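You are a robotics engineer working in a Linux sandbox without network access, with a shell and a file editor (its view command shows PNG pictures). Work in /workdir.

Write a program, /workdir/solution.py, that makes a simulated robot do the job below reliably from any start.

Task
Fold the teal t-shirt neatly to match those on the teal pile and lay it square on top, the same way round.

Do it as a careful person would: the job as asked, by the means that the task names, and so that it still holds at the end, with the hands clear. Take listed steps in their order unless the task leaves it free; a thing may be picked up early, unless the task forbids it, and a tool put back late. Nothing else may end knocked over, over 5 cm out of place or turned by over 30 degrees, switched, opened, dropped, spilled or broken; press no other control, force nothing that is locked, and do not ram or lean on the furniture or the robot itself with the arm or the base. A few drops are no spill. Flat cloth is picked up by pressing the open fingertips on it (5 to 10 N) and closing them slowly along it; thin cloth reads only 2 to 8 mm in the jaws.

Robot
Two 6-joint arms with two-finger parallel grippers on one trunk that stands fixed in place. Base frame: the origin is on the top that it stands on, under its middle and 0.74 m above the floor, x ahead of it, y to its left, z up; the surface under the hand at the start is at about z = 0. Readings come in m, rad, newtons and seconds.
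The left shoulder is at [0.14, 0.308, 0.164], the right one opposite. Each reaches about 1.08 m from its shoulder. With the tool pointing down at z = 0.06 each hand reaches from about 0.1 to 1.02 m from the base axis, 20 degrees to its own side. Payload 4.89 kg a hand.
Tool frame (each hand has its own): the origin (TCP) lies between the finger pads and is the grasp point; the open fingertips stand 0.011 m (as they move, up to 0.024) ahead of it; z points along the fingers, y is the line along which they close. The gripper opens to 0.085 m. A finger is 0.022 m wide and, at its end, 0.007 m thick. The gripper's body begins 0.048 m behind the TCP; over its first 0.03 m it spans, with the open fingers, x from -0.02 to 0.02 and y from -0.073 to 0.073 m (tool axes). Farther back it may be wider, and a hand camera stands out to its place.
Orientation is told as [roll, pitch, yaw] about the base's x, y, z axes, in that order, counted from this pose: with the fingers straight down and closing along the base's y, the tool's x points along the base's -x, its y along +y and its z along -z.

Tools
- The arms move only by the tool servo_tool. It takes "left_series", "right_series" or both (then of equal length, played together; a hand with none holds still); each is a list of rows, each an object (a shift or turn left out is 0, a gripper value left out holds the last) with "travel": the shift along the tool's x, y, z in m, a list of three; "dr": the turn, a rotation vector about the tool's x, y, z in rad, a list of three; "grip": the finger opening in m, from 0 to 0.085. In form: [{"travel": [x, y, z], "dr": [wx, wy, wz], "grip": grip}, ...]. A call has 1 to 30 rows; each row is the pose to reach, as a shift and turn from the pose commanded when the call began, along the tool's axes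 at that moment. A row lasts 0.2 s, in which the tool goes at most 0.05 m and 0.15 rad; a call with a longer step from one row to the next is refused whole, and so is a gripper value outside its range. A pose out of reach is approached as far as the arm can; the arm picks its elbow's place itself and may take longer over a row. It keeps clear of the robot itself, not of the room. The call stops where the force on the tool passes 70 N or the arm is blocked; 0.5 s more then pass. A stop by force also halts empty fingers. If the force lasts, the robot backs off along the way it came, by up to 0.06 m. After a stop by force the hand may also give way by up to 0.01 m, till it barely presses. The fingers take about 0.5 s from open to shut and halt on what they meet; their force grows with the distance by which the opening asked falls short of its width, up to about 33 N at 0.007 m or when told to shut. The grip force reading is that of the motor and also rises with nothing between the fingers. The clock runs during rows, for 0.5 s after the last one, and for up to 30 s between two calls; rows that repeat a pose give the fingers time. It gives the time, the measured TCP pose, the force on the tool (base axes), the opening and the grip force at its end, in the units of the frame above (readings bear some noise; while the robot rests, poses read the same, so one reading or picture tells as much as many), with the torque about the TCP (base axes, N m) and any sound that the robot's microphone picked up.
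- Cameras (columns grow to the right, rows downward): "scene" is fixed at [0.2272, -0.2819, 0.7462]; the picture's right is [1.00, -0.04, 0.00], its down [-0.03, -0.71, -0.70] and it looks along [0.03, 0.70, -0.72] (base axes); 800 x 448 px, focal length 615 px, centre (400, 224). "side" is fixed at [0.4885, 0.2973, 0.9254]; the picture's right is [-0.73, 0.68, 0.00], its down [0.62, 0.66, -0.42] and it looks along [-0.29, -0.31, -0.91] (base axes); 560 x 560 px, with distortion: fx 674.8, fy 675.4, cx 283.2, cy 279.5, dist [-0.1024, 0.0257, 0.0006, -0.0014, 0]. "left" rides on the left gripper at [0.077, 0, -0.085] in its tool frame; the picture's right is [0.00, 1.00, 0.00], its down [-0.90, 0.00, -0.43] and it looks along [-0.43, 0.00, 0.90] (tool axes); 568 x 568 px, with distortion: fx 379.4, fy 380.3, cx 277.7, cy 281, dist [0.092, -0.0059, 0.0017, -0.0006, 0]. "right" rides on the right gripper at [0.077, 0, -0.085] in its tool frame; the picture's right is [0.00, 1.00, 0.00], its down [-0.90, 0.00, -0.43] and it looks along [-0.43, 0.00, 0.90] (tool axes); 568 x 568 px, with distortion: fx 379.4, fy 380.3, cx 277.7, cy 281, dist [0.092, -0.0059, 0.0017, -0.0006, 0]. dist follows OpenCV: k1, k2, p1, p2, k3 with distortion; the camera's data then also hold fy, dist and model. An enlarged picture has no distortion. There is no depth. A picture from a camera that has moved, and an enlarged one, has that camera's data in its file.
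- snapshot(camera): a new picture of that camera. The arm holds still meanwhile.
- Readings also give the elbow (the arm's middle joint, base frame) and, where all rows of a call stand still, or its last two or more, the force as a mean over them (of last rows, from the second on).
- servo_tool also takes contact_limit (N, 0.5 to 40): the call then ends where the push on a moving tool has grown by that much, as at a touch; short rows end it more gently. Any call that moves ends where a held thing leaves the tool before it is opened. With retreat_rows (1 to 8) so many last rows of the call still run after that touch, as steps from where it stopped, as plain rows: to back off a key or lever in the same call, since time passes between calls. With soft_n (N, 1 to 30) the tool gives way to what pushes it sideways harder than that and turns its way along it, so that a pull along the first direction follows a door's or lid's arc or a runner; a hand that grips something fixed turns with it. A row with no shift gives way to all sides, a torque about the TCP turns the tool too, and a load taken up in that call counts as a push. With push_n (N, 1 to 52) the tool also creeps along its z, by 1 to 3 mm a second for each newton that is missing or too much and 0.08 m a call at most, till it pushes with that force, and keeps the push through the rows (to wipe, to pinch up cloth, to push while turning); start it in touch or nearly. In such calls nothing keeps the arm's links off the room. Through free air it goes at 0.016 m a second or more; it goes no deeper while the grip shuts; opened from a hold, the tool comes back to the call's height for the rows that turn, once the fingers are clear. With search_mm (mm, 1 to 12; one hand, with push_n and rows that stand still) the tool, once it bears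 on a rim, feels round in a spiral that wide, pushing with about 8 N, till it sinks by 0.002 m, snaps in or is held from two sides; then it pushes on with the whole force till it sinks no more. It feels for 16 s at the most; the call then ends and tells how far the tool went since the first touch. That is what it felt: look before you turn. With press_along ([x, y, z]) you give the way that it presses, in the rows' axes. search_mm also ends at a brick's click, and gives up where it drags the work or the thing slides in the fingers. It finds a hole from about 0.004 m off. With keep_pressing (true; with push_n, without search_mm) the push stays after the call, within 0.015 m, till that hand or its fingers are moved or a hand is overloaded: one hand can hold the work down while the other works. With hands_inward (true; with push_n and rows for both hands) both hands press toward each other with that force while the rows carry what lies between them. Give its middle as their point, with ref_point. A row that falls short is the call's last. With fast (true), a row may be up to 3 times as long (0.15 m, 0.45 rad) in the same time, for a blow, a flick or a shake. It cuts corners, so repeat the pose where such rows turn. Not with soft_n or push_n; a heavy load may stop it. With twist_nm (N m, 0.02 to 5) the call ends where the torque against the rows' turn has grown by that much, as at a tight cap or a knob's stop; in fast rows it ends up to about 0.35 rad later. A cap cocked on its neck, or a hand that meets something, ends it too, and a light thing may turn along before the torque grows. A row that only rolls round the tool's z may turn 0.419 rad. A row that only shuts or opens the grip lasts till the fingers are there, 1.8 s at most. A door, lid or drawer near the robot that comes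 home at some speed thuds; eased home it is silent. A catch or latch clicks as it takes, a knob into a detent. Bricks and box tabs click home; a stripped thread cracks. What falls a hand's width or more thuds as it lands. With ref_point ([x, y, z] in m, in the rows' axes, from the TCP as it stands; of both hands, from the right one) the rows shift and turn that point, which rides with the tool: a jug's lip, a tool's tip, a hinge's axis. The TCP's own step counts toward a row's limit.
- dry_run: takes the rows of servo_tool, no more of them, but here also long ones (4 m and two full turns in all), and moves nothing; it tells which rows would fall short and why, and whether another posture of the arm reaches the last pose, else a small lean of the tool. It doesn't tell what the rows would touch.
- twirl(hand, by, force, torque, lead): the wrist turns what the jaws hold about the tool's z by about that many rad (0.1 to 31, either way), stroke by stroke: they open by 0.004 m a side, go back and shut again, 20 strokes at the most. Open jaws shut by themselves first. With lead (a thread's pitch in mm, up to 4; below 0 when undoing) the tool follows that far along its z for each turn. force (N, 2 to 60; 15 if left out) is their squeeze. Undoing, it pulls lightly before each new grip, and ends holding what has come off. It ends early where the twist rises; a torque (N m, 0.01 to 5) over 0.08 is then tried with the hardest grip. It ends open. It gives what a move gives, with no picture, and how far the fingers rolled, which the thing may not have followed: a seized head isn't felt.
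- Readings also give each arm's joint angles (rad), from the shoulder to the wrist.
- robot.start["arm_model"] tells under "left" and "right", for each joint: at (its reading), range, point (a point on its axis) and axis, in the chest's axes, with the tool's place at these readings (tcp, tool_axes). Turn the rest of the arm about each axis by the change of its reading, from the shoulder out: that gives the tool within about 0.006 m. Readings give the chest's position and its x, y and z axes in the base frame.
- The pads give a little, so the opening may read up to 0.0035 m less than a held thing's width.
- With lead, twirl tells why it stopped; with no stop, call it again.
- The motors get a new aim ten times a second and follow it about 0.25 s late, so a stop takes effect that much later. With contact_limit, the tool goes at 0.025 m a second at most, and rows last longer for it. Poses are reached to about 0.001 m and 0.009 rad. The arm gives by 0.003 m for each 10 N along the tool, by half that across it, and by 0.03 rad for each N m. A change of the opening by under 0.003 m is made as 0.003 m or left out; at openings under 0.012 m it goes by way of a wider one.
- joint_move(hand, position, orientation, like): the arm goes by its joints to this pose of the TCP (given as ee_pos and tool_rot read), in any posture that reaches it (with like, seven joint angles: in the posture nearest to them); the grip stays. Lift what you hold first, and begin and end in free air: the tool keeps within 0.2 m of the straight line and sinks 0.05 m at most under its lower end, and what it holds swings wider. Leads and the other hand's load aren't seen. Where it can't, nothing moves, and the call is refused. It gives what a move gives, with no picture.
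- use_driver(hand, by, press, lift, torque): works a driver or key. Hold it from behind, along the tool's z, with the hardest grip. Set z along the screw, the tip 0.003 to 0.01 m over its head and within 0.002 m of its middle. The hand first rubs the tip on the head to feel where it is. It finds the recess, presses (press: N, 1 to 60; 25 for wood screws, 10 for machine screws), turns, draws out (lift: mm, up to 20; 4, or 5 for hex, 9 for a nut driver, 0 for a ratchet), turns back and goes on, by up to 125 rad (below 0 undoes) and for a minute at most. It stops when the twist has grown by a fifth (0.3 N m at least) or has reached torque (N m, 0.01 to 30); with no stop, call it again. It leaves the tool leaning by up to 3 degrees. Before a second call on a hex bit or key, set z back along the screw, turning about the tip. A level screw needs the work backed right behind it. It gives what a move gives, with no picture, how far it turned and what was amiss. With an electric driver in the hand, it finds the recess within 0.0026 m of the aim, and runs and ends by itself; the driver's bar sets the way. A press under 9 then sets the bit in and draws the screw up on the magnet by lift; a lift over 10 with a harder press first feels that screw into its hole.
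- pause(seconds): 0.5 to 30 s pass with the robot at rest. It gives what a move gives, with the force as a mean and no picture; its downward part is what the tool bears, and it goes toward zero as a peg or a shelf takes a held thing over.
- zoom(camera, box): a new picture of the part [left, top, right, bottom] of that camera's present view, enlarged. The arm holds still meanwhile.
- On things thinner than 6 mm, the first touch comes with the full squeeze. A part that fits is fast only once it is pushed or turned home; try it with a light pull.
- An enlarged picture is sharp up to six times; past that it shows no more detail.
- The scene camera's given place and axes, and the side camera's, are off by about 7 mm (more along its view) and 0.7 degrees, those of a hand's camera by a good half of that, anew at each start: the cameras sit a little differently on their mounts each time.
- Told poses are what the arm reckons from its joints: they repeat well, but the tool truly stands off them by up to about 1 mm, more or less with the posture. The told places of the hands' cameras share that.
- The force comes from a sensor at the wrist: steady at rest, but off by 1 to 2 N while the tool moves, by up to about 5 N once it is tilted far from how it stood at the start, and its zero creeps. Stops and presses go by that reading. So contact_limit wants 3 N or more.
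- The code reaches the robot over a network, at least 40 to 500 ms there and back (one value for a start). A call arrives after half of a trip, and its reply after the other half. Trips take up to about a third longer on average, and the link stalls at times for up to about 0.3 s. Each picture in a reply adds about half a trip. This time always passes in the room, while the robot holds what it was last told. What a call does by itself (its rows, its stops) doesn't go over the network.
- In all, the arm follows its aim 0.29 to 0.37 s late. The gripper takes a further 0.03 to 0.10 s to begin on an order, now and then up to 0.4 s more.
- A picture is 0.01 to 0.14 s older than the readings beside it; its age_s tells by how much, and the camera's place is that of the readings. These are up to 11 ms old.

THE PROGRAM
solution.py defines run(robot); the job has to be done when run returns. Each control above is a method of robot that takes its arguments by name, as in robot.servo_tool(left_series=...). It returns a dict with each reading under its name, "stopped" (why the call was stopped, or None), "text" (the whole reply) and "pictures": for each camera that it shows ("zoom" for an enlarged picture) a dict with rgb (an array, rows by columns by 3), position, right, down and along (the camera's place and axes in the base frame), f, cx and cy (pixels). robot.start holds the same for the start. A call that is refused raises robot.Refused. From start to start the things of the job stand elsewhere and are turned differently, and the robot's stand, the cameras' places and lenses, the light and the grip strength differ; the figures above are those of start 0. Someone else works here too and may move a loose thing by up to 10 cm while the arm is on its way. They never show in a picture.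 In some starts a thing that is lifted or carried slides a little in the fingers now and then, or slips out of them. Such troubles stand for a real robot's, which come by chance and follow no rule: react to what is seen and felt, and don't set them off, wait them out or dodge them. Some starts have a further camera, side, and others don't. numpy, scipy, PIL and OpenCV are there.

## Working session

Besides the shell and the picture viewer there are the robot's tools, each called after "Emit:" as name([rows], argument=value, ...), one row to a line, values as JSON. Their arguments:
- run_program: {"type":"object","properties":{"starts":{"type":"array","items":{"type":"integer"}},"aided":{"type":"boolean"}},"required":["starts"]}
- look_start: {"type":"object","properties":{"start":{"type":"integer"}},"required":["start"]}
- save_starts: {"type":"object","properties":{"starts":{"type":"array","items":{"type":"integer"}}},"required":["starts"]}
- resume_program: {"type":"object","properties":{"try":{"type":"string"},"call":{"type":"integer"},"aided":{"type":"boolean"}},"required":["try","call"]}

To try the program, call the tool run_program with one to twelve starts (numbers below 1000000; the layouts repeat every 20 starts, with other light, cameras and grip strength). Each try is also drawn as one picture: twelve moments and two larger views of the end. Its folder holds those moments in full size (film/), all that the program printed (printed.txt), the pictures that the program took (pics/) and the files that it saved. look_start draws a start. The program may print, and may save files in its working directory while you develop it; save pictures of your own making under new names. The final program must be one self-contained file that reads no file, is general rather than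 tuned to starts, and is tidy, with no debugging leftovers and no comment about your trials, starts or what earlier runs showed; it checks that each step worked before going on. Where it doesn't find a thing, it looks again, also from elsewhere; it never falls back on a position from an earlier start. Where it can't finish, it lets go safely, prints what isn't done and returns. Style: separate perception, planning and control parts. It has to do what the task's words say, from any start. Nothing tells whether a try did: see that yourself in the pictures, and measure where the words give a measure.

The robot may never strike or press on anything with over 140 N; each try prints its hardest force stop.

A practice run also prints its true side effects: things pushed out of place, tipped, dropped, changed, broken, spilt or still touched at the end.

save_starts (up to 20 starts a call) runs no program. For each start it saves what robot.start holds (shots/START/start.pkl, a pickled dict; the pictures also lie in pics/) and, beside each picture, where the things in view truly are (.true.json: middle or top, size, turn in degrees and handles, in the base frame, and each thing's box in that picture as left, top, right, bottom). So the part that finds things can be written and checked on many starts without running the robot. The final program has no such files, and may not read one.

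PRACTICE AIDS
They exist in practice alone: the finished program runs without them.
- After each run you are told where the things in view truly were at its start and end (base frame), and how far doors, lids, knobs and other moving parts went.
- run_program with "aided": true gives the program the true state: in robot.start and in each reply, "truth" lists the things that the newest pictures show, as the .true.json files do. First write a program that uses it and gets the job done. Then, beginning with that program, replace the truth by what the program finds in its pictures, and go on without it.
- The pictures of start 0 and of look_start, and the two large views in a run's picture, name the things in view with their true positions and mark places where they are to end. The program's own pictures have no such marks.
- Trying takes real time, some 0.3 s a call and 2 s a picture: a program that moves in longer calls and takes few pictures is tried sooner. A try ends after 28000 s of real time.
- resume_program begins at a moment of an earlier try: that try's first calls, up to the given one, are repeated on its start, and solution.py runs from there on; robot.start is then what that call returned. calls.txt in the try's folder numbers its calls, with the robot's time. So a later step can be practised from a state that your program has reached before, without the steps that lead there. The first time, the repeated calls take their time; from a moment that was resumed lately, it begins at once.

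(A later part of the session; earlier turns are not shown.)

View /workdir/dev/v.png

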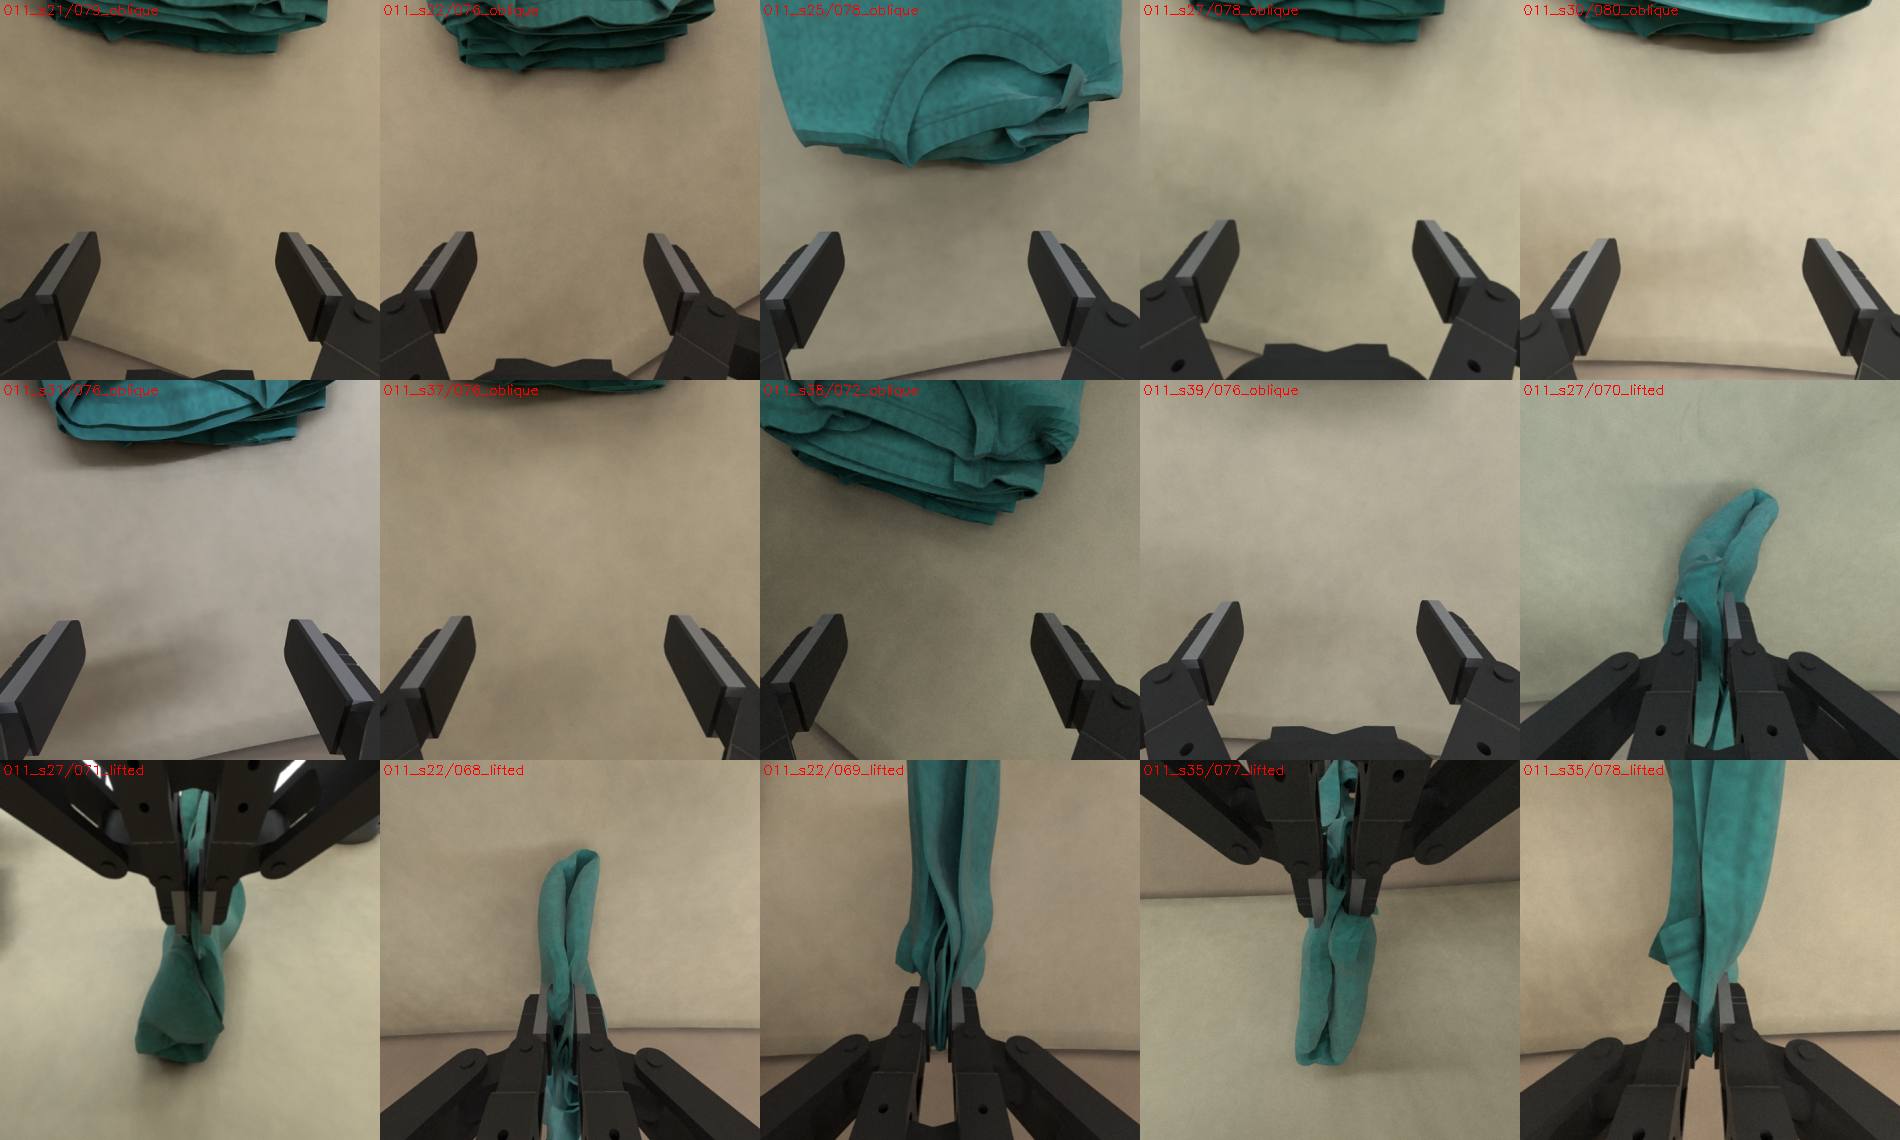

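```bash
cd /workdir; wc -l dev/src/*.py; ls runs | tail -30
```

```text
  205 dev/src/job.py
   97 dev/src/kinematics.py
  254 dev/src/motion.py
  111 dev/src/moves.py
  322 dev/src/planner.py
  268 dev/src/shapes.py
  141 dev/src/vision.py
 1398 total
009_start4
009_start5
009_start6
009_start7
009_start8
009_start9
010_start1
010_start10
010_start12
010_start15
010_start17
010_start18
010_start19
010_start2
010_start5
010_start7
010_start8
010_start9
011_start21
011_start22
011_start23
011_start25
011_start27
011_start28
011_start30
011_start31
011_start35
011_start37
011_start38
011_start39
```

```bash
cd /workdir; cat dev/src/kinematics.py dev/src/motion.py
```

```text
import numpy as np
from scipy.spatial.transform import Rotation

HANDS = ("left", "right")
TOOL_DOWN = np.diag([-1.0, 1.0, -1.0])
X, Y, Z, ROLL, PITCH, YAW, GRIP = range(7)
OPEN = 0.085


def unit(v):
    v = np.asarray(v, float)
    return v / np.maximum(np.linalg.norm(v, axis=-1, keepdims=True), 1e-12)


def wrap(angle):
    return (angle + np.pi) % (2 * np.pi) - np.pi


def heading(v):
    return float(np.arctan2(v[1], v[0]))


def direction(angle):
    return np.array([np.cos(angle), np.sin(angle)])


def tool_axes(angles):
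    """Rotation matrices of the tool for [roll, pitch, yaw] rows."""
    return Rotation.from_euler("xyz", angles).as_matrix() @ TOOL_DOWN


def segment_gaps(a0, a1, b0, b1):
    """Shortest distances between segments; the arguments broadcast."""
    u, v, w = a1 - a0, b1 - b0, a0 - b0
    uu, vv, uv = (u * u).sum(-1) + 1e-12, (v * v).sum(-1) + 1e-12, (u * v).sum(-1)
    uw, vw = (u * w).sum(-1), (v * w).sum(-1)
    s = np.clip((uv * vw - vv * uw) / np.maximum(uu * vv - uv * uv, 1e-12), 0, 1)
    t = np.clip((uv * s + vw) / vv, 0, 1)
    s = np.clip((uv * t - uw) / uu, 0, 1)
    return np.linalg.norm(w + s[..., None] * u - t[..., None] * v, axis=-1)


class Arm:
    """Closed-form posture of one arm (elbow up) and its outline as capsules."""

    # pedestal, shoulder, upper arm, elbow, forearm, wrist 1, 2 and 3, knuckles, fingers, camera
    RADII = np.array([0.075, 0.06, 0.055, 0.06, 0.045, 0.045, 0.045, 0.045, 0.025, 0.015, 0.025])
    HAND_PARTS = slice(5, None)

    def __init__(self, model, chest):
        points = np.array(model["point"])[[0, 1, 3, 4, 5, 6]] + chest
        across = np.array(model["axis"][1])
        self.base = points[0]
        self.side = 1.0 if self.base[1] < 0 else -1.0
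        self.limits = np.array(model["range"])[[0, 1, 3, 4, 5, 6]]
        flat = points - np.outer(points @ across, across)
        self.upper, self.fore = np.linalg.norm(np.diff(flat[1:4], axis=0), axis=1)
        self.wrist = abs((points[5] - points[4]) @ model["axis"][5])
        self.offset = abs((points[5] - points[0]) @ across)
        self.tool = abs((model["tcp"] + chest - points[4]) @ model["axis"][6])

    def solve(self, poses):
        """Joint angles, the margin (rad) to limits and singularities, and capsules for each pose."""
        axes = tool_axes(poses[:, ROLL:GRIP])
        tcp, (tx, ty, tz) = poses[:, :3], axes.transpose(2, 0, 1)
        up = np.array([0.0, 0.0, 1.0])
        hub = tcp - self.tool * tz
        rel = hub - self.base
        radius = np.hypot(rel[:, 0], rel[:, 1])
        swing = np.arctan2(rel[:, 1], rel[:, 0]) - self.side * np.arcsin(np.minimum(self.offset / radius, 1))
        out = np.c_[np.cos(swing), np.sin(swing), 0 * swing]
        inward = self.side * np.cross(up, out)
        link = unit(self.side * np.cross(tz, inward))
        knee = hub - self.wrist * link
        r, h = ((knee - self.base) * out).sum(1), knee[:, 2] - self.base[2]
        bend = (r * r + h * h - self.upper ** 2 - self.fore ** 2) / (2 * self.upper * self.fore)
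        q3 = np.arccos(np.clip(bend, -1, 1))
        q2 = np.arctan2(r, h) - np.arctan2(self.fore * np.sin(q3), self.upper + self.fore * np.cos(q3))
        q4 = q2 + q3 + np.pi / 2 - np.arctan2((link * out).sum(1), link[:, 2])
        q4 = wrap(q4 - self.limits[3].mean()) + self.limits[3].mean()
        q5 = np.arccos(np.clip((tz * inward).sum(1), -1, 1))
        q6 = self.side * np.arctan2((link * ty).sum(1), -(link * tx).sum(1))
        joints = np.c_[self.side * swing, q2, q3, q4, q5, q6]
        margin = np.minimum(joints - self.limits[:, 0], self.limits[:, 1] - joints).min(1)
        margin = np.min([margin, 4 * (0.98 - bend), np.sin(q5) - 0.25, 5 * (radius - self.offset - 0.04)], axis=0)

        hinge = np.broadcast_to(self.base, hub.shape)
        elbow = hinge + self.upper * (np.sin(q2)[:, None] * out + np.cos(q2)[:, None] * up)
        shift = self.offset * inward
        jaw = (poses[:, GRIP:] / 2 + 0.003) * ty
        knuckle = (0.038 + 0.13 * poses[:, GRIP:]) * ty
        capsules = [(hinge - 0.16 * up, hinge), (hinge, hinge + 1.1 * shift), (hinge + shift, elbow + shift),
                    (elbow + 1.1 * shift, elbow), (elbow, knee - shift), (knee - 1.1 * shift, knee),
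                    (knee - 0.015 * link, hub), (hub - 0.015 * tz, tcp - 0.11 * tz),
                    (tcp - 0.075 * tz - knuckle, tcp - 0.075 * tz + knuckle), (tcp - jaw, tcp + jaw),
                    (tcp - 0.13 * tz - 0.05 * tx, tcp - 0.095 * tz + 0.08 * tx)]
        return joints, margin, np.array(capsules).transpose(1, 2, 0, 3)
from kinematics import *
from collections import namedtuple


def tip_reach(opening):
    """How far the fingertips stand ahead of the TCP at an opening."""
    return 0.024 - 0.057 + np.sqrt(0.057 ** 2 - np.maximum(opening / 2 - 0.006, 0) ** 2)


def tips_to_tcp(tips):
    """TCP poses for poses that give the fingertips' place and lowest height."""
    poses = tips.copy()
    poses[:, :3] -= tip_reach(tips[:, GRIP:]) * tool_axes(tips[:, ROLL:GRIP])[:, :, 2]
    poses[:, Z] += 0.009 * np.abs(np.sin(tips[:, PITCH]))
    return poses


def tcp_to_tips(pose):
    return 2 * pose - tips_to_tcp(pose[None])[0]


class Route:
    """Fingertip rows for both hands. Pitch is only a wish: Cell.plan settles it;
    steadiness tells how much it matters that a hand keeps its pitch while it holds cloth."""

    FIELDS = {"z": Z, "roll": ROLL, "pitch": PITCH, "yaw": YAW, "grip": GRIP}

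    def __init__(self, cell, poses):
        self.cell, self.breaks, self.surcharge, self.steadiness = cell, {}, 0.0, 1.0
        self.rows = {h: [tcp_to_tips(poses[h])] for h in HANDS}
        self.firm = {h: [1.0] for h in HANDS}
        self.load = {h: [0.0] for h in HANDS}

    def at(self, hand):
        return self.rows[hand][-1]

    def to(self, goals, rows=1, step=0.048, turn=0.3, curved=False):
        """Adds a leg. goals maps hands to dicts with any of at, FIELDS, firm (how much
        the pitch matters from there on) and load (how far cloth hangs under the fingers)."""
        ends = {}
        for hand in HANDS:
            end, goal = self.at(hand).copy(), goals.get(hand, {})
            place = goal.get("at", ())
            end[:len(place)] = place
            for name, index in self.FIELDS.items():
                end[index] = goal.get(name, end[index])
            change = end - self.at(hand)
            rows = max(rows, np.linalg.norm(change[:3]) / step, np.linalg.norm(change[ROLL:GRIP]) / turn)
            ends[hand] = end
        rows = int(np.ceil(rows))
        for hand in HANDS:
            start, goal, pivot = self.at(hand), goals.get(hand, {}), self.cell.bases[hand]
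            leg = np.linspace(start, ends[hand], rows + 1)[1:]
            if curved:
                radii = np.linspace(*(np.linalg.norm(p[:2] - pivot) for p in (start, ends[hand])), rows + 1)[1:]
                leg[:, :2] = pivot + radii[:, None] * unit(leg[:, :2] - pivot)
            self.rows[hand] += list(leg)
            firm = goal.get("firm", self.firm[hand][-1])
            self.firm[hand] += [min(firm, 1.0) if curved and goal else firm] * (rows - 1) + [firm]
            self.load[hand] += [goal.get("load", self.load[hand][-1])] * rows
        return self

    def pause_here(self, watch=(), lifted=False, **options):
        """Ends a piece, which is to be played with these options of servo_tool;
        watch names the hands that are then about to pinch."""
        self.breaks[len(self.rows["left"]) - 1] = options, tuple(watch), lifted
        return self


Piece = namedtuple("Piece", "poses options watch lifted")


class Plan:
    def __init__(self, poses, breaks, cost, margin):
        self.poses, self.cost, self.margin = poses, cost, margin
        cuts = sorted({0, *breaks, len(poses["left"]) - 1})
        self.pieces = [Piece({h: poses[h][a + 1:b + 1] for h in HANDS}, *breaks.get(b, ({}, (), False)))
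                       for a, b in zip(cuts, cuts[1:])]


class Cell:
    """The two arms, the camera mast between them, the table top and the wall."""

    MAST = np.array([[[0.0, 0.0, 0.0], [0.03, 0.0, 0.1]], [[0.01, 0.0, 0.12], [-0.25, 0.0, 1.0]]])
    MAST_RADII = np.array([0.05, 0.025])
    LAMP_HEIGHT = 1.1
    PITCHES = np.arange(-12, 13) * 0.1
    COMFORT = 0.025
    KEEP_OUT = np.tile([0.025, 0.045, 0.028, 0.025, 0.012, 0.01, 0.01, 0.01, 0.008, 0.008, 0.01], (7, 1))
    KEEP_OUT[:4, 2], KEEP_OUT[-1, -1] = 0.016, 0.025

    def __init__(self, start, wall):
        chest = np.array(start["chest position"])
        self.arms = {h: Arm(start["arm_model"][h], chest) for h in HANDS}
        self.bases = {h: self.arms[h].base[:2] for h in HANDS}
        self.wall = wall

    def margins(self, hand, poses, load):
        """Room (m) that one arm has to its limits and the fixed things, and its capsules."""
        arm = self.arms[hand]
        joints, slack, ends = arm.solve(poses)
        radii, part = Arm.RADII, Arm.HAND_PARTS
        wrist_turn = arm.side * (joints[:, 0] * arm.side - poses[:, YAW])
        room = [0.15 * slack, 0.15 * (arm.limits[5, 1] + 0.5 - np.abs(wrist_turn)),
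                (self.wall - ends[..., X].max(0) - radii).min(1),
                (self.LAMP_HEIGHT - ends[..., Z].max(0) - radii).min(1),
                (ends[..., Z].min(0) - radii)[:, [5, 6, 7, 8, 10]].min(1)]
        gaps = segment_gaps(ends[0, :, 2:, None], ends[1, :, 2:, None], self.MAST[:, 0], self.MAST[:, 1])
        room.append((gaps - radii[2:, None] - self.MAST_RADII).min((1, 2)))
        gaps = segment_gaps(ends[0, :, 6:, None], ends[1, :, 6:, None], ends[0, :, None, :3], ends[1, :, None, :3])
        room.append((gaps - radii[6:, None] - radii[:3]).min((1, 2)) - 0.035)
        gaps = segment_gaps(ends[0, :, 8:], ends[1, :, 8:], ends[0, :, 4:5], ends[1, :, 4:5])
        room.append((gaps - radii[8:] - radii[4]).min(1))
        bottom = poses[:, :3] - np.minimum(load, poses[:, Z])[:, None] * (0, 0, 1)
        gaps = segment_gaps(poses[:, None, :3], bottom[:, None], ends[0, :, :3], ends[1, :, :3])
        room.append((gaps - radii[:3]).min(1))
        return np.min(room, axis=0), ends

    @staticmethod
    def between(ends, others):
        """Room between the outer parts of one arm and the whole of the other."""
        gaps = segment_gaps(ends[0, ..., 4:, None, :], ends[1, ..., 4:, None, :],
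                            others[0, ..., None, :, :], others[1, ..., None, :, :])
        return (gaps - Arm.RADII[4:, None] - Arm.RADII - Cell.KEEP_OUT).min((-1, -2))

    def _smoothest(self, cost, start, steadiness):
        """Cheapest run of pitches through a rows-by-pitches cost table."""
        change = np.abs(self.PITCHES[:, None] - self.PITCHES)
        moving = np.where(change < 0.25, 0.5 * change + 20 * change ** 2, 1e6)
        total, back = 300 * (self.PITCHES - start) ** 2, []
        for row, weight in zip(cost[1:], steadiness[1:]):
            options = total + weight * moving
            back.append(options.argmin(1))
            total = options.min(1) + row
        run = [total.argmin()]
        for pointers in back[::-1]:
            run.append(pointers[run[-1]])
        return np.array(run[::-1]), total.min()

    def plan(self, route):
        """Picks each row's pitch so that both arms have room."""
        count, tables = len(self.PITCHES), {}
        for hand in HANDS:
            tips = np.array(route.rows[hand])
            grid = np.repeat(tips[:, None], count, 1)
            grid[..., PITCH] = self.PITCHES
            room, ends = self.margins(hand, tips_to_tcp(grid.reshape(-1, 7)), np.repeat(route.load[hand], count))
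            wish = np.array(route.firm[hand])[:, None] * (self.PITCHES - tips[:, PITCH:YAW]) ** 2
            tables[hand] = tips, room.reshape(-1, count), ends.reshape(2, len(tips), count, -1, 3), wish
        runs, costs, rooms, poses = {}, {}, {}, {}
        for hand, other in (HANDS, HANDS[::-1], HANDS, HANDS[::-1]):
            tips, room, ends, wish = tables[hand]
            index = np.arange(len(tips))
            if other in runs:
                others = tables[other][2][:, index, runs[other], None]
                room = np.minimum(room, np.minimum(self.between(ends, others), self.between(others, ends)))
            penalty = 1.5 * (np.maximum(self.COMFORT - room, 0) / 0.01) ** 2 + 3000 * np.maximum(-room, 0)
            steadiness = np.maximum(np.where(tips[:, GRIP] == 0, route.steadiness, 1), 10 * (tips[:, Z] < 0.008))
            runs[hand], costs[hand] = self._smoothest(wish + penalty, tips[0, PITCH], steadiness)
            rooms[hand] = room[index, runs[hand]]
        for hand in HANDS:
            tips = tables[hand][0]
            tips[1:, PITCH] = self.PITCHES[runs[hand][1:]]
            poses[hand] = tips_to_tcp(tips)
        margin = min(rooms[h][1:].min() - min(rooms[h][0], 0) for h in HANDS)
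        return Plan(poses, route.breaks, sum(costs.values()) + 0.3 * len(poses["left"]) + route.surcharge, margin)

    def yaw_choices(self, hand, place, jaw_angle):
        """The two yaws that close the jaws along a direction and suit the wrist at a place."""
        natural = heading(np.asarray(place[:2]) - self.bases[hand]) - 0.3 * self.arms[hand].side
        return [natural + wrap(jaw_angle + turn - natural) for turn in (-np.pi / 2, np.pi / 2)]


class Driver:
    """Plays rows of TCP poses and keeps track of what was commanded."""

    def __init__(self, robot):
        self.robot, self.reading = robot, robot.start
        self.poses = {h: self.measured(h) for h in HANDS}

    def measured(self, hand, yaw_near=0.0):
        roll, pitch, yaw = self.reading[hand + "_tool_rot"]
        return np.r_[self.reading[hand + "_ee_pos"], roll, pitch, yaw_near + wrap(yaw - yaw_near),
                     min(self.reading[hand + "_opening"], OPEN)]

    def opening(self, hand):
        return self.reading[hand + "_opening"]

    def force(self, hand):
        return np.array(self.reading[hand + "_contact_force"])

    def play(self, piece, **options):
        """Returns why the move ended early, or None."""
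        both = np.stack([np.vstack([self.poses[h], piece[h]]) for h in HANDS], 1)
        rows = [both[0]]
        for a, b in zip(both, both[1:]):
            limit = 1.0 if options else 3.0
            need = max(np.linalg.norm((b - a)[:, :3], axis=1).max() / 0.049,
                       np.abs((b - a)[:, ROLL:GRIP]).sum(1).max() / 0.148) / limit
            rows += list(np.linspace(a, b, int(need) + 2)[1:])
        calls = -(-(len(rows) - 1) // 30)
        for part in np.array_split(np.array(rows[1:]), calls):
            trouble = self._call({h: part[:, i] for i, h in enumerate(HANDS)}, options)
            if trouble:
                return trouble
        return None

    def _series(self, hand, poses):
        """Rows of servo_tool for TCP poses."""
        path = np.vstack([self.poses[hand], poses])
        axes = tool_axes(path[:, ROLL:GRIP])
        travel = (path[1:, :3] - path[0, :3]) @ axes[0]
        turns = Rotation.from_matrix(axes[0].T @ axes[1:]).as_rotvec()
        series = [{"travel": t.tolist(), "dr": r.tolist()} for t, r in zip(travel, turns)]
        for row, before, grip in zip(series, path[:, GRIP], poses[:, GRIP]):
            if abs(grip - before) > 1e-6:
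                row["grip"] = float(np.clip(grip, 0, OPEN))
        return series

    def can_follow(self, plan):
        """Asks the robot whether a plan is within its reach."""
        stride = -(-(len(plan.poses["left"]) - 1) // 30)
        for first in range(1, stride + 1):
            try:
                reply = self.robot.dry_run(**{h + "_series": self._series(h, plan.poses[h][first::stride]) for h in HANDS})
            except self.robot.Refused:
                continue
            if "fall short" in reply["text"]:
                return False
        return True

    def _call(self, piece, options):
        arguments = dict(options)
        for hand in HANDS:
            steps = np.diff(np.vstack([self.poses[hand], piece[hand]]), axis=0)
            if np.abs(steps).max() < 1e-7 and (hand == "left" or "left_series" in arguments):
                continue
            arguments[hand + "_series"] = self._series(hand, piece[hand])
            if np.linalg.norm(steps[:, :3], axis=1).max() > 0.0495 or np.abs(steps[:, ROLL:GRIP]).sum(1).max() > 0.149:
                arguments["fast"] = True
        self.reading = self.robot.servo_tool(**arguments)
        trouble = self.reading["stopped"]
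        for hand in HANDS:
            goal = piece[hand][-1]
            now = self.measured(hand, goal[YAW])
            miss = max(np.linalg.norm((now - goal)[:3]), np.abs(now - goal)[ROLL:GRIP].max() / 7)
            short = "hand out of reach" in self.reading["text"] and miss > 0.005
            if self.reading["stopped"] or short or "push_n" in options:
                now[GRIP] = goal[GRIP] if not self.reading["stopped"] else now[GRIP] * (now[GRIP] > 0.025)
                goal = now
            if short and miss > 0.015 and not trouble:
                trouble = hand + " hand fell short"
            self.poses[hand] = goal.copy()
        return trouble
```

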